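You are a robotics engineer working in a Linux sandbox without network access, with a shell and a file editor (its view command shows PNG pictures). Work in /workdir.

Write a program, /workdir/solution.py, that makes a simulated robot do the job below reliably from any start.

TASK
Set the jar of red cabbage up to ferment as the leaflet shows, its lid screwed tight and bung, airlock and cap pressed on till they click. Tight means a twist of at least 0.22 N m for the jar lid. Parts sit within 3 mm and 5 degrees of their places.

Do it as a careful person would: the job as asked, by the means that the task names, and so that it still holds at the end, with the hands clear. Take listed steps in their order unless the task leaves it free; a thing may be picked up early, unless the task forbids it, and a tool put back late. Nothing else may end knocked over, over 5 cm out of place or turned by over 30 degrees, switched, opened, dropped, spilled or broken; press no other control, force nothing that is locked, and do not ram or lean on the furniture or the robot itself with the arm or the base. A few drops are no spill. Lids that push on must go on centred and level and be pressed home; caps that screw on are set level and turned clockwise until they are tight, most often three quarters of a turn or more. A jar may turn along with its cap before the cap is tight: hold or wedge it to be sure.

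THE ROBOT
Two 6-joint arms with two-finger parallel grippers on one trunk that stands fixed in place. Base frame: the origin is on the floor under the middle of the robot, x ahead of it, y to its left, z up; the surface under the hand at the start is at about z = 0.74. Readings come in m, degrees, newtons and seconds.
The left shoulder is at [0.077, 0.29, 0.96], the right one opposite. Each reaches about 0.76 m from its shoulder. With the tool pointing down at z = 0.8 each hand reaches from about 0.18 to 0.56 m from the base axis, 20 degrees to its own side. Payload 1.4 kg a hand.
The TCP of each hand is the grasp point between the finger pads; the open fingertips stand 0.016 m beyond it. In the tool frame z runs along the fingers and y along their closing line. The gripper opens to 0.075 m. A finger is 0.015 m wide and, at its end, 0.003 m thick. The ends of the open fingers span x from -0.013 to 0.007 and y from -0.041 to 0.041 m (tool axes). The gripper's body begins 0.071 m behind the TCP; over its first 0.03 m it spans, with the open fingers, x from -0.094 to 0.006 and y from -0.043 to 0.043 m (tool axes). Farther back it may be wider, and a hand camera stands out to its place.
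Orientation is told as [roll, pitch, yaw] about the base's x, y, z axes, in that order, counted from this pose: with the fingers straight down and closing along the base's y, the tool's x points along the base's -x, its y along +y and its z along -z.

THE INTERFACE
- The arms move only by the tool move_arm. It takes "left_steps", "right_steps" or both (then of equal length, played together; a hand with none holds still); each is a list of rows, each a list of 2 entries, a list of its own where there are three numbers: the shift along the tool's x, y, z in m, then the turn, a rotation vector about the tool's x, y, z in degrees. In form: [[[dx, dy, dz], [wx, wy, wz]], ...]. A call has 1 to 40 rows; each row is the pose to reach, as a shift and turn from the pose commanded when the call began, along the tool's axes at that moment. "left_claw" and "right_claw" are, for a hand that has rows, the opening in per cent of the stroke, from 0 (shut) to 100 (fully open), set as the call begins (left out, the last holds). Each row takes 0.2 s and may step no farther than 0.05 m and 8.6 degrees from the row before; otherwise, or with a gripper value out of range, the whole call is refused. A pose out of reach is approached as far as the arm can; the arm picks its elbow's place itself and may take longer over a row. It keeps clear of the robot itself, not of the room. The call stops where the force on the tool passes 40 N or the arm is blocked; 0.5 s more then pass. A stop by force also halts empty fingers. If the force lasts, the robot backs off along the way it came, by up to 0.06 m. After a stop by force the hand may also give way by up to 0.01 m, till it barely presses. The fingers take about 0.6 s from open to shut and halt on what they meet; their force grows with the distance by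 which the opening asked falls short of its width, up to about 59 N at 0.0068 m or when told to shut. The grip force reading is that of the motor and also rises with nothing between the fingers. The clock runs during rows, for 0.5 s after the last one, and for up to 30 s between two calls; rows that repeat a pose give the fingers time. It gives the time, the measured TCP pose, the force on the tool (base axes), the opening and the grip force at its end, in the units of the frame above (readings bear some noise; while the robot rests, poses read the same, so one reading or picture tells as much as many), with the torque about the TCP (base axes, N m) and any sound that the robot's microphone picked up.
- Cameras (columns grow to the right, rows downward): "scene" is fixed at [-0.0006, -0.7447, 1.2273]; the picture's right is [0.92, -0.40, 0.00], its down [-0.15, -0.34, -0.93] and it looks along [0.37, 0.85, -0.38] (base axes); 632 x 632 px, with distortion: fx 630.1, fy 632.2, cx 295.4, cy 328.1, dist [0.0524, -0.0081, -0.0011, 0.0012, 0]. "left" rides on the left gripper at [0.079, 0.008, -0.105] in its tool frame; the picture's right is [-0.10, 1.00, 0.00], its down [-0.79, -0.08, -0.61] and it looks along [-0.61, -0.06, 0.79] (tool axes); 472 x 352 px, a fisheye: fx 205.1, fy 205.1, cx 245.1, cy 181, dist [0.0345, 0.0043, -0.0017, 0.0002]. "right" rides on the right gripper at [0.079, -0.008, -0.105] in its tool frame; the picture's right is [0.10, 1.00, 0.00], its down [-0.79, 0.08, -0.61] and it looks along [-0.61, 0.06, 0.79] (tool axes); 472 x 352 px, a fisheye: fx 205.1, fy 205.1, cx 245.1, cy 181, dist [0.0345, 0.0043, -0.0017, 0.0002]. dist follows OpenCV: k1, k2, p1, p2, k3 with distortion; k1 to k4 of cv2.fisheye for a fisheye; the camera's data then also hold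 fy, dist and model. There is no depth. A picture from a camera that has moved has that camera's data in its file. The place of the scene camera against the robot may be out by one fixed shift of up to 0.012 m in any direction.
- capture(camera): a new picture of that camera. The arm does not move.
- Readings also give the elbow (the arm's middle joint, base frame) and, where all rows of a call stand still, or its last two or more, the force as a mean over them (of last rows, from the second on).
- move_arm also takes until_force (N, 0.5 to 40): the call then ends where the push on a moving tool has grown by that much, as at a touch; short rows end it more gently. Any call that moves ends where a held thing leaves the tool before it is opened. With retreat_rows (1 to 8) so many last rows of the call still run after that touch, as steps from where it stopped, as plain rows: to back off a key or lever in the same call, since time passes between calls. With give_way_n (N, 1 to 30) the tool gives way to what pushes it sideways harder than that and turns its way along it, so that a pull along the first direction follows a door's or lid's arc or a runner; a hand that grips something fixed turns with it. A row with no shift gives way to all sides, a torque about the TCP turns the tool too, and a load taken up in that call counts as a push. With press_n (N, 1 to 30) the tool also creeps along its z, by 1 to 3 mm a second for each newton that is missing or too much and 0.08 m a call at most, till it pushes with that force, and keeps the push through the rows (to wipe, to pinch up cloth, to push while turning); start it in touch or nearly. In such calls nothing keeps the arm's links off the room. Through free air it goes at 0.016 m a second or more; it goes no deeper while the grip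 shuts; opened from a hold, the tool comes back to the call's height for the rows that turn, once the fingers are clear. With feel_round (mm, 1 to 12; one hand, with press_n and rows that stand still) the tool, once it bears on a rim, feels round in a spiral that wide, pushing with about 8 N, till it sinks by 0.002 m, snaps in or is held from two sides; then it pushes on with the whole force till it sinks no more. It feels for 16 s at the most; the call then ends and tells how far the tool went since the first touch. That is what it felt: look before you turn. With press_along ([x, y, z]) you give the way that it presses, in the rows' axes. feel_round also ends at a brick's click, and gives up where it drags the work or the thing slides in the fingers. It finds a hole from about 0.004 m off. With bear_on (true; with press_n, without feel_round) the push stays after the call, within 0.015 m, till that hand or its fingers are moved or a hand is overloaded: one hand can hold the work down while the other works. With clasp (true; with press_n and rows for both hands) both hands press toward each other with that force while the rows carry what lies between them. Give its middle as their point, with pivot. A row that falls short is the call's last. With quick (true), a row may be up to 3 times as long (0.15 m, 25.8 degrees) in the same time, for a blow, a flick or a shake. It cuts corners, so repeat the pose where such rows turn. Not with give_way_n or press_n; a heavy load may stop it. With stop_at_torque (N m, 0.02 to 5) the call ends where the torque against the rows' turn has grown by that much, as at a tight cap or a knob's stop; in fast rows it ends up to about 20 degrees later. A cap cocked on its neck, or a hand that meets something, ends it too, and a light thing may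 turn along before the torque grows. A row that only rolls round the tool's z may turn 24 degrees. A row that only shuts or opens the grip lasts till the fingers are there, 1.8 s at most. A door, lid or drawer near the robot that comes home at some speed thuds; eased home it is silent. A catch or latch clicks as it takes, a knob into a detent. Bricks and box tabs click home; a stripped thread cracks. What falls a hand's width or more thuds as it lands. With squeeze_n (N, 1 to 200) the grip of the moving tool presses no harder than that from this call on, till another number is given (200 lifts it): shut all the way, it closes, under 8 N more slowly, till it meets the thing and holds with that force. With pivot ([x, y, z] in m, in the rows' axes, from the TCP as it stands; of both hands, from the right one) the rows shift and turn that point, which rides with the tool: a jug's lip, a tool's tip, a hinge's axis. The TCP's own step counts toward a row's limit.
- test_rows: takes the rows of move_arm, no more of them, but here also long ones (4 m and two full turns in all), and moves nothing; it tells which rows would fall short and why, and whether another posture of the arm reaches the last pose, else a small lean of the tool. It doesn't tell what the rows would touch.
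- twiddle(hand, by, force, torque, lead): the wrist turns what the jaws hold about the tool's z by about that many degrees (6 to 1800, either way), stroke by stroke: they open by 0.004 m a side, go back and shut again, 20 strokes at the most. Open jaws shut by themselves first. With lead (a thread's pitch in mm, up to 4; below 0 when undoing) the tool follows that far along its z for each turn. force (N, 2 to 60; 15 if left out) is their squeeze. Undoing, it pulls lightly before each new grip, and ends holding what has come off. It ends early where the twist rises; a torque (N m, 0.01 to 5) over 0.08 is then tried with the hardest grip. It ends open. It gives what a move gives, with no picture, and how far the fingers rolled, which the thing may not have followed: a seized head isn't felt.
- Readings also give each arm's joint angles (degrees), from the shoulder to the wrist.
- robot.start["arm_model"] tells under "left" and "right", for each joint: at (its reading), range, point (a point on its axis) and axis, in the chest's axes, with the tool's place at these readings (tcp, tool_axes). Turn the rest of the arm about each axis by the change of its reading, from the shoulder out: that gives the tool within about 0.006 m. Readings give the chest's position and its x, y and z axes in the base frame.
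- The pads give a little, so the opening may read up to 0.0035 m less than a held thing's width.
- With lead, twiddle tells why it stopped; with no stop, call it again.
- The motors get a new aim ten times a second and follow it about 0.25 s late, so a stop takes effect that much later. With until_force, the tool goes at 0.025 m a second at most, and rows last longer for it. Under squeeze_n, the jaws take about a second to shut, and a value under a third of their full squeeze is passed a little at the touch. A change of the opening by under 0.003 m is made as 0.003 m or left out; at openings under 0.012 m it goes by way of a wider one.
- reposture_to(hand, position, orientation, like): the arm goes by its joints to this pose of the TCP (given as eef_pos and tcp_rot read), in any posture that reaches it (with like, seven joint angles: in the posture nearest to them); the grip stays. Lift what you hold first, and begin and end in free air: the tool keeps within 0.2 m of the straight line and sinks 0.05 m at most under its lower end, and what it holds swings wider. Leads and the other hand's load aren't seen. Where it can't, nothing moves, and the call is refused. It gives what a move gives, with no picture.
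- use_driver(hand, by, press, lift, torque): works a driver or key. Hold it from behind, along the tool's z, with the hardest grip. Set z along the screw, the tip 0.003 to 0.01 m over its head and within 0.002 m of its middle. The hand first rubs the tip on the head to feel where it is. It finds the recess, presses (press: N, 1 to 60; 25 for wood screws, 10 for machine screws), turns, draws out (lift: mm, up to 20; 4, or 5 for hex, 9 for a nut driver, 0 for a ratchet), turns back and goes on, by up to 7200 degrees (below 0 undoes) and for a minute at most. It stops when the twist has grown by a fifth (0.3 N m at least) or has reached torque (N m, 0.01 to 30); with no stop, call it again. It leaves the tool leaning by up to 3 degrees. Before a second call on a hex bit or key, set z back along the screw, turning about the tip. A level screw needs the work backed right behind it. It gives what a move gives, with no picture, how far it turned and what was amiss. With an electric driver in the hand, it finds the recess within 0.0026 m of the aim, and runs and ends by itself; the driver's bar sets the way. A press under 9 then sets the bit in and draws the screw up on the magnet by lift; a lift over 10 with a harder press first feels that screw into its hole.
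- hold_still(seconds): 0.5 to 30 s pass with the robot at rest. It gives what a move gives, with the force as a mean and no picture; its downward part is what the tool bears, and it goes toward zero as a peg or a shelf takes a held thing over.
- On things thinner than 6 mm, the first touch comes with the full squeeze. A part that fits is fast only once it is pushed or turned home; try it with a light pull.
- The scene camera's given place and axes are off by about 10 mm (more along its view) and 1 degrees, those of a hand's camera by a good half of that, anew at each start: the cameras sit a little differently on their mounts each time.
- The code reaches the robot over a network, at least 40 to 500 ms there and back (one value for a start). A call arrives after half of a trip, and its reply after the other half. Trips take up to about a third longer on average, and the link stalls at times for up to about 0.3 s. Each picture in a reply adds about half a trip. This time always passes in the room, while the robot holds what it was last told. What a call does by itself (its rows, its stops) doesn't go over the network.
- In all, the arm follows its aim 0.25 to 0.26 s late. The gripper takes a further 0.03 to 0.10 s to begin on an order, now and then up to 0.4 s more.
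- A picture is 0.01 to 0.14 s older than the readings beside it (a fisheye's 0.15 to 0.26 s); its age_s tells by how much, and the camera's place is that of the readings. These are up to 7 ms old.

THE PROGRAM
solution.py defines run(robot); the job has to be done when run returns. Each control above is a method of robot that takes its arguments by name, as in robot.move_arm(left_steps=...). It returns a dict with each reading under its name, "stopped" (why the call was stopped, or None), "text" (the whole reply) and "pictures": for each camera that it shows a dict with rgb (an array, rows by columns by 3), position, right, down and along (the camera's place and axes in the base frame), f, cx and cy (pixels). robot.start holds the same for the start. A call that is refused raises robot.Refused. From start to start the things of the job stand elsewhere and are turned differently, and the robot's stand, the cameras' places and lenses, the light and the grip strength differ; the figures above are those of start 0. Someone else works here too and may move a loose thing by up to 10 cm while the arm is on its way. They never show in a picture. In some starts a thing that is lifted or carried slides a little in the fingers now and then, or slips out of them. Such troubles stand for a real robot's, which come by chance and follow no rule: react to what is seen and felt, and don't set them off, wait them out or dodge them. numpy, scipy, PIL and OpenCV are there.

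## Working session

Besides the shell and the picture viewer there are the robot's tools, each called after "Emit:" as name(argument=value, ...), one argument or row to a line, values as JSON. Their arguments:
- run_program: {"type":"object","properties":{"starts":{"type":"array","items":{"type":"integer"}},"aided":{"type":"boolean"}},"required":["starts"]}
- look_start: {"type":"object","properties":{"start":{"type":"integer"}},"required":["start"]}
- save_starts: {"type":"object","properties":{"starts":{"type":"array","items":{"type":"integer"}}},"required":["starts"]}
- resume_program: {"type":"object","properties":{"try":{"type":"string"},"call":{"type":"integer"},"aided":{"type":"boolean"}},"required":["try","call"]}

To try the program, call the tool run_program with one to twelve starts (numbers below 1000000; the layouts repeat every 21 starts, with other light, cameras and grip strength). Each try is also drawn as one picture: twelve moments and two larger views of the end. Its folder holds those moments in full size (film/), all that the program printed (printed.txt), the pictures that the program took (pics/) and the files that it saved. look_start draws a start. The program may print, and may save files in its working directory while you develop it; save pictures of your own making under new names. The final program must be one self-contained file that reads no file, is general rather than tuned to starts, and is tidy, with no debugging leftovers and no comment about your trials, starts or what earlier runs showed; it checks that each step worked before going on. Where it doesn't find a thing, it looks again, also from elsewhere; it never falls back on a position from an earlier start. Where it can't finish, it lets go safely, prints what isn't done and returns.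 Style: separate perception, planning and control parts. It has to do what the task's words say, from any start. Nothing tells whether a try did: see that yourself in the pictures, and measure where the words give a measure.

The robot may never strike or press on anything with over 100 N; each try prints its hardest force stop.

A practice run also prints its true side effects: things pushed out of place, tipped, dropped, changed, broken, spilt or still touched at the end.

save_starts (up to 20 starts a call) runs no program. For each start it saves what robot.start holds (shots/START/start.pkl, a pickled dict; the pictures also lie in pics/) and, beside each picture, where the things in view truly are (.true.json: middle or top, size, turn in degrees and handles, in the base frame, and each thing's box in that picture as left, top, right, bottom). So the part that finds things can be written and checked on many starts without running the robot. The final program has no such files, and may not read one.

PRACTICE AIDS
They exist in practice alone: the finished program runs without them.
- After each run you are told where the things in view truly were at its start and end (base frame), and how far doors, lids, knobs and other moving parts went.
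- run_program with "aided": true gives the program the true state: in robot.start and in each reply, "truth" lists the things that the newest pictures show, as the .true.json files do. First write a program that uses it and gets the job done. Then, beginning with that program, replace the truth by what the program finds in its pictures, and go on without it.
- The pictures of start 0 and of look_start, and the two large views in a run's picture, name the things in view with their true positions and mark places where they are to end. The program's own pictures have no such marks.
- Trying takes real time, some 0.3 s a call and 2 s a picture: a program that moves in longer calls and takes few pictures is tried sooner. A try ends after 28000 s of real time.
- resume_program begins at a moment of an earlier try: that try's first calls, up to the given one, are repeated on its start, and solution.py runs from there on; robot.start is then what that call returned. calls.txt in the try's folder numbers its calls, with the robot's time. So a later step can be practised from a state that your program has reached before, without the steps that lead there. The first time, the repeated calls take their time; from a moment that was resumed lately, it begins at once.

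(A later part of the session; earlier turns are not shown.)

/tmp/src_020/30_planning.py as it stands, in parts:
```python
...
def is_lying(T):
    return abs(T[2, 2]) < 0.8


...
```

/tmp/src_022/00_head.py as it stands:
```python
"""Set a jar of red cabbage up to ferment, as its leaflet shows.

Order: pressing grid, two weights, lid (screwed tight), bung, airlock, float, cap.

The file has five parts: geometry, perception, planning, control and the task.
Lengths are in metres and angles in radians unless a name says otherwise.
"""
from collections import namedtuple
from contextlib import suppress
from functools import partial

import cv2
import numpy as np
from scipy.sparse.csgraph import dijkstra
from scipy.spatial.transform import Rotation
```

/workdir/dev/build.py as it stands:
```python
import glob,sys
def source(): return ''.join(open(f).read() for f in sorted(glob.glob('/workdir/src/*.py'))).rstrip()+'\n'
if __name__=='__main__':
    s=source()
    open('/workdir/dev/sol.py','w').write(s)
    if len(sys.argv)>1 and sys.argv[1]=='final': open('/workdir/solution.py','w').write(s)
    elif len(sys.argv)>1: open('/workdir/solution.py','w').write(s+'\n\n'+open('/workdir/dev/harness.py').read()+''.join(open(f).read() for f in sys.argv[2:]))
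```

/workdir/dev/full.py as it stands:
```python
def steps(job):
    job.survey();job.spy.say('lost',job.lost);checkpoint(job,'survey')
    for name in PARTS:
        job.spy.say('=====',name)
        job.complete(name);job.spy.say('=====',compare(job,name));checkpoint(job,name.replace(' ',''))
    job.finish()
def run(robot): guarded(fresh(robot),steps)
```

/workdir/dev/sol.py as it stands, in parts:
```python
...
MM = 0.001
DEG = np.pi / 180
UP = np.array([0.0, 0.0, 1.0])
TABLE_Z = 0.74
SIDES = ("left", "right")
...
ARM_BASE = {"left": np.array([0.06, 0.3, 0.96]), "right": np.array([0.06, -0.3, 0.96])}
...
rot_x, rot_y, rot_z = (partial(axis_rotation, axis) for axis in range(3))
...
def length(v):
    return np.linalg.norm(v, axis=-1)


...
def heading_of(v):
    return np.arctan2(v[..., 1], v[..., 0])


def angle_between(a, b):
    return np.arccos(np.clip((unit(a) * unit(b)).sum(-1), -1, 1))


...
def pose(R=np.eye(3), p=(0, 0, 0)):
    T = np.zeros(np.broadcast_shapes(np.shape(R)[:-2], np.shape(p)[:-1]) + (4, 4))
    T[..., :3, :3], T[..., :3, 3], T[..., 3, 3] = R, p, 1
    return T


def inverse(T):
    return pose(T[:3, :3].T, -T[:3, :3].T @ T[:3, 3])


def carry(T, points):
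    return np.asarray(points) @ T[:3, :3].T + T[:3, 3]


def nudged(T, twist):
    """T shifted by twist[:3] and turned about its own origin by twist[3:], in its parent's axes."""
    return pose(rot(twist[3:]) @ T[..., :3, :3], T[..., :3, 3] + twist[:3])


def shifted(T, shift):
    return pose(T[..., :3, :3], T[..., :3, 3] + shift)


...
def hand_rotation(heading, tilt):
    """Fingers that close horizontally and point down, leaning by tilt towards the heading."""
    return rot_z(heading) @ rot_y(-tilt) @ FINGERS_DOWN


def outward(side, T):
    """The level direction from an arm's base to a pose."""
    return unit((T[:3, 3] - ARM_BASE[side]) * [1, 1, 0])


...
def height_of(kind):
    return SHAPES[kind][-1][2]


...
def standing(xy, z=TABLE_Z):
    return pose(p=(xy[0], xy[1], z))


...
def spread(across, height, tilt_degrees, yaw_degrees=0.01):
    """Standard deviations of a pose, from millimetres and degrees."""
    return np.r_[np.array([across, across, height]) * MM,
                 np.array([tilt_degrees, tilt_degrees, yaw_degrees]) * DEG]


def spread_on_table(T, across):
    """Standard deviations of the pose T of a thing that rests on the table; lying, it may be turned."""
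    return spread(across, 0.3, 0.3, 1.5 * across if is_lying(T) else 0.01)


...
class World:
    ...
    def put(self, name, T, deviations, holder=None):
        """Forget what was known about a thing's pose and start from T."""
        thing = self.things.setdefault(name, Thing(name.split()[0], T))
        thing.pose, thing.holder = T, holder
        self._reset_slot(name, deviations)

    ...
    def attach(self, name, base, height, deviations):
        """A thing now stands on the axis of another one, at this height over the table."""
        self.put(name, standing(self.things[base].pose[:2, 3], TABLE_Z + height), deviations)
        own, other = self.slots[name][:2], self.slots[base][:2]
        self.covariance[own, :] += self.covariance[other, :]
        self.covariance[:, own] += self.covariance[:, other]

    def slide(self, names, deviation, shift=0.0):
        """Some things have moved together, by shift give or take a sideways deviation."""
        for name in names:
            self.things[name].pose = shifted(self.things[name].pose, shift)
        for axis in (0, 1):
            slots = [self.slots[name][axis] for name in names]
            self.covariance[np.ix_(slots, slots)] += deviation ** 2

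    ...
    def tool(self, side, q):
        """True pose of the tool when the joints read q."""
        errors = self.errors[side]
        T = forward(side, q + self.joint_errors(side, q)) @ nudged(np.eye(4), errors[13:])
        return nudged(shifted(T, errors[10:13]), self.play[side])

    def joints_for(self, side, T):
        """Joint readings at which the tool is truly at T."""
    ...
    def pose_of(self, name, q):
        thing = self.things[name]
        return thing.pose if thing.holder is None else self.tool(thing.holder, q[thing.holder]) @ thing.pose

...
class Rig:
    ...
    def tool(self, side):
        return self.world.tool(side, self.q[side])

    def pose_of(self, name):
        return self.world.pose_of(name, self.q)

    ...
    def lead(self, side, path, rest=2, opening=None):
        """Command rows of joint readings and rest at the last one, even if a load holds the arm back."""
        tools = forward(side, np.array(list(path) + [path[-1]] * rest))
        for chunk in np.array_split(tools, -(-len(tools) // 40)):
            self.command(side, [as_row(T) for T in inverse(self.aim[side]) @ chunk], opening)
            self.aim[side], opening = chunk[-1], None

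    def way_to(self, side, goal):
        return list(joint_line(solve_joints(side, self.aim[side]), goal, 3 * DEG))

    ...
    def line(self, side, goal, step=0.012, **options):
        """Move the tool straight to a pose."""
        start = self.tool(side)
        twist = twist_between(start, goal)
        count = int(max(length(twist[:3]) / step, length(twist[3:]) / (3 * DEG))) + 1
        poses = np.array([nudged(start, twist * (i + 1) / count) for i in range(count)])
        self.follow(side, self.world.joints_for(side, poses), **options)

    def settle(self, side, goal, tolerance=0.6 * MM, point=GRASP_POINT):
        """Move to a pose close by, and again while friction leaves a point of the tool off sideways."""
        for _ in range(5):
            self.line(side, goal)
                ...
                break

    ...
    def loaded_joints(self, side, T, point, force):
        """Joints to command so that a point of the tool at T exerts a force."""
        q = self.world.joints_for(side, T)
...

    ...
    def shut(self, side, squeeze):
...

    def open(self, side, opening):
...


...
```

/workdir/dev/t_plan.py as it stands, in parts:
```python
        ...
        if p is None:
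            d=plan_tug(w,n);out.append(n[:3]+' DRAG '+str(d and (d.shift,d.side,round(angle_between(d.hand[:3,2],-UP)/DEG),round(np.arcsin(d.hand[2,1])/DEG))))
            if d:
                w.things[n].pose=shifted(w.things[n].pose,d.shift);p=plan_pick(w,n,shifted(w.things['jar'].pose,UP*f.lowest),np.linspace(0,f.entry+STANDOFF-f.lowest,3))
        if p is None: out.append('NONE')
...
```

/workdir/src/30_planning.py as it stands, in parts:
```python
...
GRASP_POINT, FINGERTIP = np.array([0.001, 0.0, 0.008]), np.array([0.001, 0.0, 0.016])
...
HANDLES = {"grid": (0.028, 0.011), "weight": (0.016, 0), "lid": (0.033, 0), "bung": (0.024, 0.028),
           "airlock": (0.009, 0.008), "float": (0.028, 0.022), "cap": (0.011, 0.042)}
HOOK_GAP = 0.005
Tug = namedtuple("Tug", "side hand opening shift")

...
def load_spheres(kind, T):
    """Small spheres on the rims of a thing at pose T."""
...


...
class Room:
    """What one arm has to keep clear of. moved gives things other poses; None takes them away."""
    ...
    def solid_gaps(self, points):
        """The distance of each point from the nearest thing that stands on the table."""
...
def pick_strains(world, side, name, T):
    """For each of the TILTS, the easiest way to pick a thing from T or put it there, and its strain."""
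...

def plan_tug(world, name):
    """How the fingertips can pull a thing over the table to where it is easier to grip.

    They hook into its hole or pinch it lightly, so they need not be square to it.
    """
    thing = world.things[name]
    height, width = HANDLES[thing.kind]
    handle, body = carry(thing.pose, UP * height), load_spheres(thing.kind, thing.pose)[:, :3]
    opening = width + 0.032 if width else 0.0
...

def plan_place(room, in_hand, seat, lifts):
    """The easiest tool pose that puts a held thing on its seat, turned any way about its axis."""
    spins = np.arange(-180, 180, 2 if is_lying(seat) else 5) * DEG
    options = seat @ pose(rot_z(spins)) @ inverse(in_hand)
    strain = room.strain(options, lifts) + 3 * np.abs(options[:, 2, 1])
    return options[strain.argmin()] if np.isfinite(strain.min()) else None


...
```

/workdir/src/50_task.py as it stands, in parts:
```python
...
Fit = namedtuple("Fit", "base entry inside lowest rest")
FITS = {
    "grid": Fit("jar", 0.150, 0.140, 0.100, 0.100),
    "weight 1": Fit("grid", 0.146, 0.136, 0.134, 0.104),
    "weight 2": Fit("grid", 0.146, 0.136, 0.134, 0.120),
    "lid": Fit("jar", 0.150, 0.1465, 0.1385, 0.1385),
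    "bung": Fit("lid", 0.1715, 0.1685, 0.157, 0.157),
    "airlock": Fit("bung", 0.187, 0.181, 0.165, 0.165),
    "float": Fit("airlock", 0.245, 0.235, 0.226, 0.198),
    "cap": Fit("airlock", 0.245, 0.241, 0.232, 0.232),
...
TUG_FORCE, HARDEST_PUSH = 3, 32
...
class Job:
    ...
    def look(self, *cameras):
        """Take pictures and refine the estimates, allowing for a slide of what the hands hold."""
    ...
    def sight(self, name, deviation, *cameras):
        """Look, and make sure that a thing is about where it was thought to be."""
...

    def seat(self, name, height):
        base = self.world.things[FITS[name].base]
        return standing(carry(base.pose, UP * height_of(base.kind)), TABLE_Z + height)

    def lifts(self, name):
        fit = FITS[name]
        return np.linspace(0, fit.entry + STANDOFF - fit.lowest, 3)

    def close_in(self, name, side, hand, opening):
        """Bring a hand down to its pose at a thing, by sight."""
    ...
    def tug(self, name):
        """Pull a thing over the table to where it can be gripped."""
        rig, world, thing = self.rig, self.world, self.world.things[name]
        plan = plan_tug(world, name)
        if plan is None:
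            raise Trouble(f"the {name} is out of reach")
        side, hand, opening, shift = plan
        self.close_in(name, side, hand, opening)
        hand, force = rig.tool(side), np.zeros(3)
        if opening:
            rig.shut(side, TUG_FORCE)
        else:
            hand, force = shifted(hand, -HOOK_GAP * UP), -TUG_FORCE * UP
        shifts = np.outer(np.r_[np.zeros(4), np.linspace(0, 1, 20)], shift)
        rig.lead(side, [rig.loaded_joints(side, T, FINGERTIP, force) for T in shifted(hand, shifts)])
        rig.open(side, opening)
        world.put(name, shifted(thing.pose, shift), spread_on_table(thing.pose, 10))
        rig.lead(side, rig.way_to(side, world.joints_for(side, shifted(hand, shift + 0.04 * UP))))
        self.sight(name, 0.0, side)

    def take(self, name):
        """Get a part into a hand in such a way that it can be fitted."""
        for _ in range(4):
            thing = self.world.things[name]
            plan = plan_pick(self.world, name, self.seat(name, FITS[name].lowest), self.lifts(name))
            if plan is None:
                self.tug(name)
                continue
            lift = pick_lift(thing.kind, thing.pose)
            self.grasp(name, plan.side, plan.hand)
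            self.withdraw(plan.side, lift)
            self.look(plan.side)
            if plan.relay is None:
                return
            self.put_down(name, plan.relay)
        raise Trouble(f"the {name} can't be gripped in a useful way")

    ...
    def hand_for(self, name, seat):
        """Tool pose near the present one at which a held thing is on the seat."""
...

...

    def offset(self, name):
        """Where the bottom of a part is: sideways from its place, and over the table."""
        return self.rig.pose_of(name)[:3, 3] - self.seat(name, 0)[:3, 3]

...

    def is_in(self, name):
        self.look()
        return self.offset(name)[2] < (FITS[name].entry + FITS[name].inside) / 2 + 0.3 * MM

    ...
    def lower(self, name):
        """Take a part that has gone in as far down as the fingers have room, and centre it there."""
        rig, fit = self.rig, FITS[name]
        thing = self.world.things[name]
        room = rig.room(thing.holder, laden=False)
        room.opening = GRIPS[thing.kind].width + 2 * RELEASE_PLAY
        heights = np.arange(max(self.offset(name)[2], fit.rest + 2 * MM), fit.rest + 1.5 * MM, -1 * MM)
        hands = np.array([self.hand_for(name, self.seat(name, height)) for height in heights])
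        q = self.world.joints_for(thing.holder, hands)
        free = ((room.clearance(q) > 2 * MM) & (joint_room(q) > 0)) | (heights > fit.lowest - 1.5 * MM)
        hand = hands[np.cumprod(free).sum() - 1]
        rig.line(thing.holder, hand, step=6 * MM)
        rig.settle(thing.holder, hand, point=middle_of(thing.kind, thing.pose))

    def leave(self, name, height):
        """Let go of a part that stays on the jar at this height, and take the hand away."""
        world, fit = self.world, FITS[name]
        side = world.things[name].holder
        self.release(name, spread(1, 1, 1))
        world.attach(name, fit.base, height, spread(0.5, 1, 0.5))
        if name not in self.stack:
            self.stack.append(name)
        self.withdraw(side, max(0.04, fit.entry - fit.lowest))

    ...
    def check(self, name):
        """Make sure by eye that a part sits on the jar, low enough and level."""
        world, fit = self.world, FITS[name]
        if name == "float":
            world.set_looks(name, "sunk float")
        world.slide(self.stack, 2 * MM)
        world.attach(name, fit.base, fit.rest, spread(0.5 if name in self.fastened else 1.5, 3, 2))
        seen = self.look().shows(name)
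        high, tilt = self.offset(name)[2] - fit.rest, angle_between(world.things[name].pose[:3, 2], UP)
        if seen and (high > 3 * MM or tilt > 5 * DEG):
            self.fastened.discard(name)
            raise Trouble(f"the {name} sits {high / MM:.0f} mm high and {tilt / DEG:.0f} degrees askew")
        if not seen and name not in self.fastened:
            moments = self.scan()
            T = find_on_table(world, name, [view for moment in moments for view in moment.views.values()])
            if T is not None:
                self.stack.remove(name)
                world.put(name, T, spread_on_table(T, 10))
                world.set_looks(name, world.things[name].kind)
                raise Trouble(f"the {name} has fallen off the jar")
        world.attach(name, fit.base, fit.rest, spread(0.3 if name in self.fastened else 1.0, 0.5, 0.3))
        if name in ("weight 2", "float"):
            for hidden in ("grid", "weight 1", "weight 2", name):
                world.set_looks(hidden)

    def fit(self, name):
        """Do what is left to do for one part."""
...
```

```bash
cd /workdir && python3 - <<'E'
p='src/30_planning.py';s=open(p).read()
a=s.index('def plan_tug(');b=s.index('def plan_place(')
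s=s[:a]+'''def tug_holds(world, side, name):
    """Tool poses that hook into a thing's hole or pinch it, not always squarely; their opening and strains."""
    T = world.things[name].pose
    height, width = HANDLES[world.things[name].kind]
    handle, away = carry(T, UP * height), outward(side, T)
    turn, tilt, roll = (values.ravel() * DEG for values in np.mgrid[-45:46:15, 15:76:3, -110:111:10])
    R = hand_rotation(heading_of(away) + turn, tilt) @ rot_z(roll)
    if width:
        hands, opening, strain = pose(R, handle - R @ GRASP_POINT), width + 0.032, 3 * (R[:, :, 1] @ T[:3, 2]) ** 2
    else:
        hands, opening, strain = pose(R, handle + HOOK_GAP * (UP + 0.6 * away) - R @ FINGERTIP), 0.0, tilt ** 2
    strain += Room(world, side, opening).strain(hands, (0, 0.015, 0.04))
    easiest = [index for index in strain.argsort()[:100] if np.isfinite(strain[index])]
    return hands[easiest], opening, strain[easiest]


def plan_tug(world, name):
    """How the fingertips can pull a thing over the table, and turn a lying one, so that it is easier to grip."""
    thing = world.things[name]
    body = load_spheres(thing.kind, thing.pose)[:, :3]
    best, plan = np.inf, None
    for side in SIDES:
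        hands, opening, strain = tug_holds(world, side, name)
        room = Room(world, side, opening, moved={name: None})
        least_gap = min(room.solid_gaps(body).min() - 3 * MM, 0.008)
        directions = rot_z(np.arange(-75, 76, 25) * DEG) @ -outward(side, thing.pose) if len(hands) else ()
        turns = (-0.7, 0, 0.7) if is_lying(thing.pose) else (0,)
        for direction, distance, turn in product(directions, (0.03, 0.06, 0.09), turns):
            twist = np.r_[distance * direction, turn * UP]
            paths = np.array([nudged(hands, share * twist) for share in (0.25, 0.5, 0.75, 1)])
            strains = strain + room.strain(paths).max(0)
            hand, moves = hands[strains.argmin()], paths[:, strains.argmin()] @ inverse(hands[strains.argmin()])
            if np.isfinite(strains.min()) and all(room.solid_gaps(carry(T, body)).min() > least_gap for T in moves):
                end = moves[-1] @ thing.pose
                grip = min(pick_strains(world, arm, name, end)[1].min() for arm in SIDES)
                cost = strains.min() + min(grip, 5) + 15 * min(length(end[:3, 3] - ARM_BASE[arm]) for arm in SIDES)
                if cost < best:
                    best, plan = cost, Tug(side, hand, opening, twist)
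    return plan


'''+s[b:]
s=s.replace('"side hand opening shift"','"side hand opening twist"')
open(p,'w').write(s)
p='src/50_task.py';s=open(p).read()
a=s.index('        side, hand, opening, shift = plan');b=s.index('    def take(self')
s=s[:a]+'''        side, hand, opening, twist = plan
        self.close_in(name, side, hand, opening)
        hand, force = rig.tool(side), np.zeros(3)
        if opening:
            rig.shut(side, TUG_FORCE)
        else:
            hand, force = shifted(hand, -HOOK_GAP * UP), -TUG_FORCE * UP
        path = [nudged(hand, share * twist) for share in np.r_[np.zeros(4), np.linspace(0, 1, 20)]]
        rig.lead(side, [rig.loaded_joints(side, T, FINGERTIP, force) for T in path])
        rig.open(side, opening)
        world.put(name, path[-1] @ inverse(hand) @ thing.pose, spread_on_table(thing.pose, 10))
        rig.lead(side, rig.way_to(side, world.joints_for(side, shifted(path[-1], 0.04 * UP))))
        self.sight(name, 0.0, side)

'''+s[b:]
# centring at the final height
a=s.index('    def seat(self');b=s.index('    def lifts(self')
s=s[:a]+'''    def seat(self, name, height, base=None):
        """Pose of a part at this height over the middle of what it goes onto, or of another base."""
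        base = self.world.things[base or FITS[name].base]
        return standing(carry(base.pose, UP * height_of(base.kind)), TABLE_Z + height)

'''+s[b:]
a=s.index('    def offset(self');b=s.index('    def is_in(self')
s=s[:a]+'''    def offset(self, name, base=None):
        """Where the bottom of a part is: sideways from its place, and over the table."""
        return self.rig.pose_of(name)[:3, 3] - self.seat(name, 0, base)[:3, 3]

    def line_up(self, name, height, base=None):
        """Hold a part upright and centred at this height, correcting by sight."""
        rig, thing = self.rig, self.world.things[name]
        for tolerance in np.linspace(0.7, 1.1, 5):
            rig.settle(thing.holder, self.hand_for(name, self.seat(name, height, base)), point=thing.pose[:3, 3])
            self.look()
            tilt = angle_between(rig.pose_of(name)[:3, 2], UP)
            if length(self.offset(name, base)[:2]) < tolerance * MM and tilt < 1.2 * tolerance * DEG:
                break

'''+s[b:]
a=s.index('        hand = hands[np.cumprod');b=s.index('    def leave(self')
s=s[:a]+'''        lowest = np.cumprod(free).sum() - 1
        rig.line(thing.holder, hands[lowest], step=6 * MM)
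        if thing.kind == "weight":
            self.world.slide(self.stack[1:], 2 * MM)
        self.line_up(name, heights[lowest], "jar" if thing.kind == "weight" else None)

'''+s[b:]
s=s.replace('''"""Take a part that has gone in as far down as the fingers have room, and centre it there."""''','''"""Take a part that has gone in as far down as the fingers have room, and centre it there.

        A weight is centred in the jar, and so draws the grid there by its stem.
        """''')
s=s.replace('''        world.slide(self.stack, 2 * MM)
        world.attach(name, fit.base, fit.rest, spread(0.5 if''','''        world.slide(self.stack, 2 * MM)
        if fit.base == "grid":
            world.slide(self.stack[1:], 2 * MM)
        world.attach(name, fit.base, fit.rest, spread(0.5 if''')
s=s.replace('"float": Fit("airlock", 0.245, 0.235, 0.226, 0.198)','"float": Fit("airlock", 0.245, 0.235, 0.225, 0.198)')
open(p,'w').write(s)
p='src/00_head.py';s=open(p).read().replace("from functools import partial\n","from functools import partial\nfrom itertools import product\n");open(p,'w').write(s)
s=open('dev/t_plan.py').read().replace("(d.shift,","(d.twist,").replace("shifted(w.things[n].pose,d.shift)","nudged(d.hand,d.twist)@inverse(d.hand)@w.things[n].pose");open('dev/t_plan.py','w').write(s)
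E
python3 dev/build.py; OMP_NUM_THREADS=1 python3 dev/t_plan.py 5 13 17
```

```text
5 gri l35|wei l30|wei l30|lid l35|bun r50|air DRAG (array([-0.05,  0.03,  0.  ,  0.  ,  0.  ,  0.7 ]), 'right', 39, 6)|air r135 RELAY roll10|flo l45|cap l40 4.7s
13 gri l15|wei DRAG (array([-0.09,  0.01,  0.  ,  0.  ,  0.  ,  0.  ]), 'left', 54, 54)|wei l45|wei r35|lid l50|bun r20|air l40|flo l25|cap r30 3.0s
17 gri DRAG (array([-0.08,  0.04,  0.  ,  0.  ,  0.  ,  0.  ]), 'left', 63, 43)|gri l50|wei l40|wei l40|lid l55|bun l10|air l40|flo l20|cap l20 2.1s
```

```bash
cd /workdir && python3 dev/build.py dev dev/full.py && cat > dev/ovw.sh <<'E'
#!/bin/bash
# overview of runs
for r in "$@"; do for d in /workdir/runs/${r}*; do echo "== $(basename $d)"; grep "!!\|=====.*true\|-- tug\|-- put_down\|-- press_again\|-- scan" $d/trace.txt | sed -E 's/===== (.*) true\[ *([-0-9]+)\. +([-0-9]+)\. +([0-9]+)\. *\] tilt([0-9]+).*/\1(\2,\3,\4,\5)/; s/Fitting the [a-z 12]*: //' | tail -n +2 | tr '\n' ' '; echo; done; done
E
chmod +x dev/ovw.sh; dev/ovw.sh 022_start3
```

```text
== 022_start3
grid(0,0,123,0) weight 1(1,-1,112,0) weight 2(2,-1,128,0) lid(0,0,155,0) bung(0,0,172,0) -- press_again airlock airlock(0,0,205,0) float(1,-1,216,0) cap(0,0,240,0) 
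```

Emit:
run_program(
  starts=[5,13,17,6,7,8],
  aided=true,
)

```text
start 5: the program ran to its end; ended at 860 s after 573 calls; force stops 0; side effects: none; picture: runs/025_start5/film.png
truly, at the start (base frame, m): pickling jar middle [0.554, 0.067, 0.815], turned -150.0 degrees; pressing grid middle [0.43, 0.221, 0.763], turned -107.0 degrees; pickle weight middle [0.578, 0.206, 0.748], turned -27.0 degrees; pickle weight middle [0.395, 0.098, 0.748], turned -40.0 degrees; airlock float middle [0.456, -0.154, 0.758], turned -88.0 degrees; jar lid middle [0.526, 0.43, 0.756], turned -150.0 degrees; rubber bung middle [0.481, -0.315, 0.755], turned 139.0 degrees; airlock middle [0.629, -0.088, 0.757], turned -40.0 degrees; airlock cap middle [0.422, -0.018, 0.748], turned -106.0 degrees; airlock stand middle [0.575, -0.13, 0.752], turned -90.0 degrees
truly, at the end (base frame, m): pickling jar middle [0.554, 0.066, 0.815], turned -149.0 degrees; pressing grid middle [0.553, 0.066, 0.863], turned -111.0 degrees; pickle weight middle [0.554, 0.067, 0.868], turned -41.0 degrees; pickle weight middle [0.554, 0.067, 0.852], turned -35.0 degrees; airlock float middle [0.554, 0.066, 0.956], turned -62.0 degrees; jar lid middle [0.554, 0.066, 0.895], turned 165.0 degrees; rubber bung middle [0.554, 0.066, 0.912], turned 178.0 degrees; airlock middle [0.554, 0.066, 0.945], turned -146.0 degrees; airlock cap middle [0.554, 0.066, 0.98], turned -91.0 degrees
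Fitting the grid: the grid isn't where it was.

start 13: the program ran to its end; ended at 852 s after 546 calls; force stops 0; side effects: pj float is still touched; picture: runs/025_start13/film.png
truly, at the start (base frame, m): pickling jar middle [0.38, 0.05, 0.815], turned 150.0 degrees; pressing grid middle [0.521, 0.168, 0.763], turned -156.0 degrees; pickle weight middle [0.785, 0.253, 0.748], turned 175.0 degrees; pickle weight middle [0.568, -0.007, 0.748], turned -146.0 degrees; airlock float middle [0.221, -0.223, 0.758], turned 164.0 degrees; jar lid middle [0.69, 0.066, 0.756], turned 172.0 degrees; rubber bung middle [0.341, -0.384, 0.755], turned -138.0 degrees; airlock middle [0.509, -0.184, 0.757], turned 152.0 degrees; airlock cap middle [0.472, -0.065, 0.748], turned 143.0 degrees; airlock stand middle [0.385, -0.216, 0.752], turned -135.0 degrees; leaflet middle [0.71, -0.254, 0.873], turned -145.0 degrees
truly, at the end (base frame, m): pickling jar middle [0.379, 0.05, 0.815], turned 150.0 degrees; pressing grid middle [0.378, 0.051, 0.863], turned 179.0 degrees; pickle weight middle [0.379, 0.051, 0.868], turned 137.0 degrees; pickle weight middle [0.378, 0.05, 0.852], turned -128.0 degrees; airlock float middle [0.223, 0.477, 1.049], turned -33.0 degrees; jar lid middle [0.379, 0.05, 0.895], turned 156.0 degrees; rubber bung middle [0.379, 0.05, 0.912], turned -73.0 degrees; airlock middle [0.379, 0.05, 0.945], turned -63.0 degrees; airlock cap middle [0.472, -0.065, 0.748], turned 143.0 degrees; cactus middle [0.354, -0.68, 0.82], turned 179.0 degrees; airlock stand middle [0.385, -0.216, 0.752], turned -135.0 degrees
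Fitting the lid: the left arm was stopped: stopped in row 5 (left hand): the held thing left the tool; the commanded pose is now the measured one.
Fitting the airlock: the left arm was stopped: stopped in row 5 (left hand): the held thing left the tool; the commanded pose is now the measured one.
Fitting the float: the float can't be brought there as it is held.
Fitting the float: the float can't be brought there as it is held.
Fitting the float: the float can't be brought there as it is held.
Fitting the float: the float can't be brought there as it is held.
Fitting the float: the float can't be brought there as it is held.
Fitting the float: the float can't be brought there as it is held.
Fitting the float: the float can't be brought there as it is held.
GAVE UP the float could not be fitted

start 17: the program ran to its end; ended at 71 s after 37 calls; force stops 0; side effects: none; picture: runs/025_start17/film.png
truly, at the start (base frame, m): pickling jar middle [0.46, 0.193, 0.815], turned 132.0 degrees; pressing grid middle [0.8, 0.25, 0.763], turned -63.0 degrees; pickle weight middle [0.658, 0.186, 0.748], turned 130.0 degrees; pickle weight middle [0.629, 0.1, 0.748], turned -152.0 degrees; airlock float middle [0.277, 0.0, 0.758], turned -53.0 degrees; jar lid middle [0.748, 0.42, 0.756], turned 84.0 degrees; rubber bung middle [0.268, -0.081, 0.755], turned 151.0 degrees; airlock middle [0.496, 0.033, 0.757], turned -153.0 degrees; airlock cap middle [0.34, 0.092, 0.748], turned -28.0 degrees; airlock stand middle [0.385, -0.145, 0.752], turned -135.0 degrees
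truly, at the end (base frame, m): pickling jar middle [0.46, 0.193, 0.815], turned 132.0 degrees; pressing grid middle [0.8, 0.25, 0.763], turned -63.0 degrees; pickle weight middle [0.658, 0.186, 0.748], turned 130.0 degrees; pickle weight middle [0.629, 0.1, 0.748], turned -152.0 degrees; airlock float middle [0.277, 0.0, 0.758], turned -53.0 degrees; jar lid middle [0.748, 0.42, 0.756], turned 84.0 degrees; rubber bung middle [0.268, -0.081, 0.755], turned 151.0 degrees; airlock middle [0.496, 0.033, 0.757], turned -153.0 degrees; airlock cap middle [0.34, 0.092, 0.748], turned -28.0 degrees; cactus middle [0.355, -0.609, 0.82], turned 179.0 degrees
Fitting the grid: the grid is out of reach.
Fitting the grid: the grid is out of reach.
Fitting the grid: the grid is out of reach.
Fitting the grid: the grid is out of reach.
Fitting the grid: the grid is out of reach.
Fitting the grid: the grid is out of reach.
Fitting the grid: the grid is out of reach.
GAVE UP the grid could not be fitted

start 6: the program ran to its end; ended at 867 s after 559 calls; force stops 0; side effects: none; picture: runs/025_start6/film.png
truly, at the start (base frame, m): pickling jar middle [0.518, -0.192, 0.815], turned -92.0 degrees; pressing grid middle [0.649, 0.401, 0.763], turned 160.0 degrees; pickle weight middle [0.45, 0.094, 0.748], turned -146.0 degrees; pickle weight middle [0.54, 0.199, 0.748], turned -46.0 degrees; airlock float middle [0.63, 0.004, 0.758], turned -166.0 degrees; jar lid middle [0.499, 0.345, 0.756], turned -67.0 degrees; rubber bung middle [0.421, -0.329, 0.755], turned 20.0 degrees; airlock middle [0.454, -0.044, 0.757], turned 110.0 degrees; airlock cap middle [0.53, -0.008, 0.748], turned 152.0 degrees; airlock stand middle [0.625, -0.18, 0.752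], turned -90.0 degrees
truly, at the end (base frame, m): pickling jar middle [0.515, -0.189, 0.815], turned -95.0 degrees; pressing grid middle [0.512, -0.19, 0.863], turned 116.0 degrees; pickle weight middle [0.512, -0.191, 0.852], turned 175.0 degrees; pickle weight middle [0.512, -0.19, 0.868], turned -80.0 degrees; airlock float middle [0.513, -0.189, 0.956], turned 175.0 degrees; jar lid middle [0.515, -0.189, 0.895], turned -120.0 degrees; rubber bung middle [0.515, -0.189, 0.912], turned 38.0 degrees; airlock middle [0.515, -0.189, 0.945], turned -171.0 degrees; airlock cap middle [0.514, -0.189, 0.98], turned 133.0 degrees

start 7: the program ran to its end; ended at 839 s after 529 calls; force stops 0; side effects: none; picture: runs/025_start7/film.png
truly, at the start (base frame, m): pickling jar middle [0.569, 0.168, 0.815], turned 167.0 degrees; pressing grid middle [0.422, 0.224, 0.763], turned -47.0 degrees; pickle weight middle [0.518, 0.475, 0.748], turned 120.0 degrees; pickle weight middle [0.547, 0.368, 0.748], turned -157.0 degrees; airlock float middle [0.546, 0.009, 0.758], turned 175.0 degrees; jar lid middle [0.387, 0.069, 0.756], turned -12.0 degrees; rubber bung middle [0.336, -0.188, 0.755], turned 115.0 degrees; airlock middle [0.427, -0.212, 0.757], turned 23.0 degrees; airlock cap middle [0.416, -0.046, 0.748], turned 72.0 degrees; airlock stand middle [0.525, -0.18, 0.752], turned -90.0 degrees
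truly, at the end (base frame, m): pickling jar middle [0.569, 0.164, 0.815], turned 158.0 degrees; pressing grid middle [0.568, 0.165, 0.863], turned -61.0 degrees; pickle weight middle [0.568, 0.164, 0.852], turned 76.0 degrees; pickle weight middle [0.567, 0.165, 0.868], turned 170.0 degrees; airlock float middle [0.569, 0.164, 0.956], turned -170.0 degrees; jar lid middle [0.569, 0.164, 0.895], turned -9.0 degrees; rubber bung middle [0.569, 0.164, 0.912], turned 148.0 degrees; airlock middle [0.569, 0.164, 0.945], turned -132.0 degrees; airlock cap middle [0.569, 0.164, 0.98], turned 103.0 degrees

start 8: the program ran to its end; ended at 1622 s after 1576 calls; force stops 0; side effects: none; picture: runs/025_start8/film.png
truly, at the start (base frame, m): pickling jar middle [0.4, -0.207, 0.815], turned 106.0 degrees; pressing grid middle [0.565, 0.166, 0.763], turned 7.0 degrees; pickle weight middle [0.411, 0.196, 0.748], turned -34.0 degrees; pickle weight middle [0.588, 0.38, 0.748], turned 12.0 degrees; airlock float middle [0.321, 0.007, 0.758], turned -163.0 degrees; jar lid middle [0.417, 0.398, 0.756], turned 60.0 degrees; rubber bung middle [0.461, 0.118, 0.755], turned 127.0 degrees; airlock middle [0.389, -0.011, 0.757], turned -84.0 degrees; airlock cap middle [0.555, -0.268, 0.748], turned -93.0 degrees; airlock stand middle [0.525, -0.18, 0.752], turned -90.0 degrees
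truly, at the end (base frame, m): pickling jar middle [0.4, -0.208, 0.815], turned 106.0 degrees; pressing grid middle [0.4, -0.208, 0.863], turned -28.0 degrees; pickle weight middle [0.4, -0.207, 0.852], turned -68.0 degrees; pickle weight middle [0.4, -0.207, 0.868], turned -68.0 degrees; airlock float middle [0.321, 0.007, 0.758], turned -163.0 degrees; jar lid middle [0.4, -0.208, 0.895], turned -4.0 degrees; rubber bung middle [0.4, -0.208, 0.912], turned 94.0 degrees; airlock middle [0.456, 0.39, 0.757], turned -117.0 degrees; airlock cap middle [0.555, -0.268, 0.748], turned -93.0 degrees
Fitting the airlock: the airlock doesn't go in.
Fitting the airlock: the airlock doesn't go in.
Fitting the airlock: the airlock doesn't go in.
Fitting the airlock: the airlock doesn't go in.
Fitting the airlock: the airlock doesn't go in.
Fitting the airlock: the airlock doesn't go in.
Fitting the airlock: the airlock doesn't go in.
GAVE UP the airlock could not be fitted
```

```bash
cd /workdir; dev/ovw.sh 025 | cut -c1-900; awk '/===== lid/{f=1} f' runs/025_start13/trace.txt | grep -n -B12 -A6 "!!" | grep -v "capture\|seen" | cut -c1-200 | head -90
```

```text
== 025_start13
grid(0,1,123,0) weight 1(-1,0,112,0) -- tug weight 2 weight 2(0,1,128,0) !! the left arm was stopped: stopped in row 5 (left hand): the held thing left the tool; the commanded pose is now the measured one. -- scan lid(0,0,155,0) bung(0,0,172,0) !! the left arm was stopped: stopped in row 5 (left hand): the held thing left the tool; the commanded pose is now the measured one. -- scan airlock(0,0,205,0) !! the float can't be brought there as it is held. !! the float can't be brought there as it is held. !! the float can't be brought there as it is held. !! the float can't be brought there as it is held.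 !! the float can't be brought there as it is held. !! the float can't be brought there as it is held. !! the float can't be brought there as it is held. !! GAVE UP the float could not be fitted -- put_down float -- put_down float -- put_down float -- put_down float -- put_down float -- put_
== 025_start17
-- tug grid !! the grid is out of reach. -- tug grid !! the grid is out of reach. -- tug grid !! the grid is out of reach. -- tug grid !! the grid is out of reach. -- tug grid !! the grid is out of reach. -- tug grid !! the grid is out of reach. -- tug grid !! the grid is out of reach. !! GAVE UP the grid could not be fitted 
== 025_start5
!! the grid isn't where it was. -- scan grid(-1,0,123,0) weight 1(0,0,112,0) weight 2(0,0,128,0) lid(0,0,155,0) bung(0,0,172,0) -- put_down airlock -- press_again airlock airlock(0,0,205,0) float(0,0,216,0) cap(0,0,240,0) 
== 025_start6
grid(-1,-1,123,0) weight 1(-3,-2,112,0) weight 2(-2,-1,128,0) lid(0,0,155,0) bung(0,0,172,0) -- press_again airlock airlock(0,0,205,0) float(-2,0,216,0) cap(-1,0,240,0) 
== 025_start7
grid(-1,0,123,0) weight 1(0,0,112,0) weight 2(-1,1,128,0) lid(0,0,155,0) bung(-1,0,173,0) airlock(0,0,206,0) float(0,0,217,0) cap(0,0,240,0) 
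== 025_start8
grid(-1,0,123,0) weight 1(-1,1,112,0) weight 2(0,0,128,0) lid(0,0,155,0) bung(0,0,172,0) !! the airlock doesn't go in. !! the airlock doesn't go in. !! the airlock doesn't go in. !! the airlock doesn't go in. !! the airlock doesn't go in. !! the airlock doesn't go in. !! the airlock doesn't go in. !! GAVE UP the airlock could not be fitted -- put_down airlock 
2--- grasp lid left
3-#180 t263 move r n20 d[ 208.7 -244.7 -291.2]  -> p[ 224.2 -496.2 1057.2] F[-0.3  0.6 -0.7] M[-0.01, -0.03, 0.03] w75.1 g0  
4-#181 t267 move l n18 d[-55.8 214.4 243.2] {'left_claw': 82.67} -> p[685.5  59.1 828.5] F[-2.1  0.7  0.4] M[-0.01, 0.0, 0.0] w63.2 g0  
7-#183 t269 move l n5 d[22.6  1.8 18. ]  -> p[687.7  60.9 800.6] F[ 1.3 -0.7  0.1] M[0.02, 0.02, -0.03] w63.2 g0  
10-#185 t271 move l n4 d[11.3 -0.4  8.6]  -> p[688.8  62.1 786.8] F[-1.4  0.7  0.5] M[-0.01, 0.03, -0.01] w63.2 g0  
11-#186 t272 move l n3 d[ 1.1 -0.4  0.2]  -> p[687.4  62.7 783.7] F[ 0.8 -0.4  0.5] M[0.01, 0.05, -0.03] w63.2 g0  
12-#187 t274 move l n3 d[0. 0. 0.] {'squeeze_n': 40, 'left_claw': 0.0} -> p[687.4  62.4 784.1] F[ 0.2 -0.2  0.3] M[-0.01, -0.01, -0.02] w44.2 g36  
13-#188 t276 move l n6 d[-30.6   2.2 -24.2]  -> p[687.9  63.4 823.4] F[ 2.  -0.9 -2.1] M[-0.03, -0.04, 0.03] w27.5 g0 STOP stopped in row 5 (left hand): the held thing left the tool; the commanded pos
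14:!! Fitting the lid: the left arm was stopped: stopped in row 5 (left hand): the held thing left the tool; the commanded pose is now the measured one.
15--- recover
16-#189 t277 move l n3 d[ 0. -0.  0.]  -> p[688.   62.6 824.1] F[-0.7  0.2 -0.2] M[-0.01, -0.05, 0.03] w0.0 g45  
17-#190 t278 move l n2 d[0. 0. 0.] {'left_claw': 21.33} -> p[688.1  62.4 824.4] F[-0.  -0.4  0.1] M[0.02, 0.04, -0.04] w16.0 g0  
18-#191 t280 move l n7 d[-40.6   1.9 -31.1]  -> p[687.8  61.3 874.2] F[ 2.4 -0.7 -0.6] M[-0.03, -0.02, 0.0] w16.0 g0  
19-#192 t281 move r n3 d[-0.1 -0.1  1.7]  -> p[ 224.8 -496.3 1056.6] F[-0.2  0.2  0.5] M[0.04, -0.01, 0.02] w75.1 g0  
20--- scan
--
317-===== airlock
318--- grasp airlock left
319-#423 t655 move r n27 d[ 428.6 -289.  -248.4]  -> p[ 222.3 -495.  1058.5] F[ 0.8 -0.8  0.8] M[0.0, 0.02, -0.01] w34.0 g0  
320-#424 t661 move l n24 d[-45.2 -23.9 406.6] {'left_claw': 58.67} -> p[ 483.6 -188.5  825.7] F[-1.6  2.3  0.2] M[-0.02, 0.02, 0.0] w44.5 g0  
323-#426 t663 move l n5 d[22.6  0.7 23.5]  -> p[ 489.6 -189.1  794.8] F[-0.4  0.6  0.6] M[0.0, 0.0, 0.01] w44.5 g0  
326-#428 t665 move l n4 d[13.9  0.1 10.9]  -> p[ 489.8 -188.1  777.7] F[-0.2  0.7  0.7] M[0.0, -0.01, -0.02] w44.5 g0  
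327-#429 t667 move l n3 d[0. 0. 0.] {'squeeze_n': 25, 'left_claw': 0.0} -> p[ 490.2 -188.3  777.9] F[-0.1 -0.1  0.2] M[0.01, 0.01, 0.03] w32.6 g21  
328-#430 t668 move l n7 d[-41.5   1.9 -33. ]  -> p[ 490.6 -187.7  816.9] F[-1.5  0.4 -1. ] M[-0.05, -0.03, 0.02] w22.4 g0 STOP stopped in row 5 (left hand): the held thing left the tool; the commanded
329:!! Fitting the airlock: the left arm was stopped: stopped in row 5 (left hand): the held thing left the tool; the commanded pose is now the measured one.
330--- recover
331-#431 t670 move l n3 d[ 0. -0.  0.]  -> p[ 490.6 -187.3  816.2] F[ 0.7 -0.8 -0.3] M[0.02, -0.02, 0.02] w0.0 g25  
332-#432 t671 move l n2 d[0. 0. 0.] {'left_claw': 21.33} -> p[ 490.4 -187.4  816.3] F[-0.  -0.4 -0.5] M[-0.04, 0.01, -0.03] w16.0 g0  
333-#433 t673 move l n7 d[-38.2   2.  -31.6]  -> p[ 488.6 -187.9  865.3] F[-0.2  0.2 -0.7] M[-0.02, -0.04, -0.02] w16.0 g0  
334-#434 t674 move r n3 d[ 1.9 -0.6  1. ]  -> p[ 220.  -493.7 1057.3] F[ 0.4 -0.4  0.9] M[-0.01, 0.0, 0.03] w34.0 g0  
335--- scan
--
458-#522 t812 move l n5 d[ 9.   0.7 24.6]  -> p[ 210.6 -247.5  800. ] F[-0.4  2.1  0.7] M[0.02, 0.01, -0.02] w36.7 g0  
461-#524 t814 move l n3 d[ 7.3 -1.4  8.5]  -> p[ 209.7 -249.3  789.2] F[-1.   1.9  0.9] M[0.0, -0.01, -0.01] w36.7 g0  
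462-#525 t816 move l n3 d[0. 0. 0.] {'squeeze_n': 15, 'left_claw': 0.0} -> p[ 209.6 -250.   789. ] F[-0.2  0.9  0.1] M[-0.02, 0.0, -0.02] w20.7 g10  
463-#526 t818 move l n6 d[-29.3   2.7 -23.4]  -> p[ 209.9 -250.   824.6] F[ 0.3 -0.4 -1. ] M[-0.01, 0.04, 0.01] w20.7 g10  
465-   slid [-4.   0.  -2.9] 3.999999999999998
467-   held float true[-159. -274.   53.] tilt0 est[-167.7 -284.2   59.6] tilt3.5 err[ -8.7 -10.2   6.6] inhand [-2.   0.2  2.9] sd [1.6 0.4 2.8]
468--- bring float
469:!! Fitting the float: the float can't be brought there as it is held.
470--- recover
471-#528 t820 move l n3 d[0.9 0.3 1.7]  -> p[ 209.9 -251.2  825.3] F[-0.2  1.   0.2] M[0.03, -0.03, 0.01] w20.7 g10  
472-#529 t822 move l n7 d[-39.7   4.  -32.3]  -> p[ 209.2 -250.   873.9] F[-0.2 -0.1 -0.9] M[-0.01, 0.01, -0.02] w20.7 g9  
473-#530 t823 move r n3 d[-0.4 -1.3 -1. ]  -> p[ 221.2 -498.  1062.7] F[ 0.   0.1 -1. ] M[-0.03, 0.02, -0.03] w74.8 g0  
474--- bring float
475:!! Fitting the float: the float can't be brought there as it is held.
476--- recover
477-#531 t824 move l n3 d[ 0.5 -0.2  0.4]  -> p[ 209.9 -250.7  874.9] F[-0.3  1.1  0. ] M[-0.01, 0.0, 0.01] w20.7 g10  
478-#532 t826 move l n7 d[-39.4   4.5 -32.2]  -> p[ 209.6 -249.3  925.6] F[-0.1  0.6 -1.2] M[-0.03, -0.02, 0.03] w20.7 g9  
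479-#533 t828 move r n3 d[ 0.4 -1.1 -0.6]  -> p[ 220.8 -497.8 1062.7] F[ 0.9 -0.2  0.8] M[-0.01, 0.01, 0.0] w74.8 g0  
480--- bring float
481:!! Fitting the float: the float can't be brought there as it is held.
482--- recover
483-#534 t829 move l n3 d[-0.2 -0.  -0.4]  -> p[ 209.5 -249.4  925.8] F[-0.2  0.5 -0.5] M[-0.03, 0.02, -0.03] w20.7 g10  
484-#535 t830 move r n3 d[ 0.4 -0.2 -0. ]  -> p[ 220.8 -497.7 1062.7] F[ 0.3 -0.5  0.7] M[0.02, -0.01, 0.0] w74.8 g0  
485--- bring float
486:!! Fitting the float: the float can't be brought there as it is held.
487--- recover
488-#536 t831 move l n3 d[-0.2 -0.  -0. ]  -> p[ 210.8 -249.8  927.3] F[ 0.  -0.1  0.3] M[0.0, -0.02, -0.02] w20.7 g10  
489-#537 t833 move r n3 d[ 0.1  0.1 -0. ]  -> p[ 219.9 -498.4 1062.7] F[ 0.6 -0.8  0.7] M[0.01, -0.03, -0.03] w74.8 g0  
490--- bring float
491:!! Fitting the float: the float can't be brought there as it is held.
492--- recover
493-#538 t834 move l n3 d[-0.8  1.5 -0.8]  -> p[ 212.1 -250.8  928.9] F[-1.   2.3 -0.2] M[0.01, 0.01, -0.01] w20.7 g10  
494-#539 t835 move r n3 d[ 0.1 -1.2  0.1]  -> p[ 218.  -498.6 1061.4] F[ 0.8 -0.3  0.5] M[-0.02, 0.01, 0.0] w74.8 g0  
495--- bring float
496:!! Fitting the float: the float can't be brought there as it is held.
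497--- recover
498-#540 t836 move l n3 d[-1.6  1.5 -0.6]  -> p[ 212.6 -251.   929.9] F[-0.3  0.7 -0.3] M[0.04, 0.02, -0.03] w20.7 g10  
499-#541 t838 move r n3 d[ 1.3 -1.5  0.9]  -> p[ 216.9 -499.1 1060.2] F[ 1.2 -0.7  0.9] M[0.02, -0.02, -0.02] w74.8 g0  
500--- bring float
501:!! Fitting the float: the float can't be brought there as it is held.
502--- recover
503-#542 t839 move l n3 d[-0.4  0.7 -0.5]  -> p[ 212.4 -251.   930. ] F[-0.2 -0.1 -0.5] M[0.03, 0.01, 0.0] w20.7 g10  
504-#543 t840 move r n3 d[ 0.6 -1.2  1.1]  -> p[ 215.3 -499.3 1058.3] F[ 1.1 -0.7  1.1] M[-0.02, -0.01, -0.01] w74.8 g0  
505:!! GAVE UP the float could not be fitted
506--- put_down float
507--- put_down float
508--- put_down float
509--- put_down float
510--- put_down float
511--- put_down float
```

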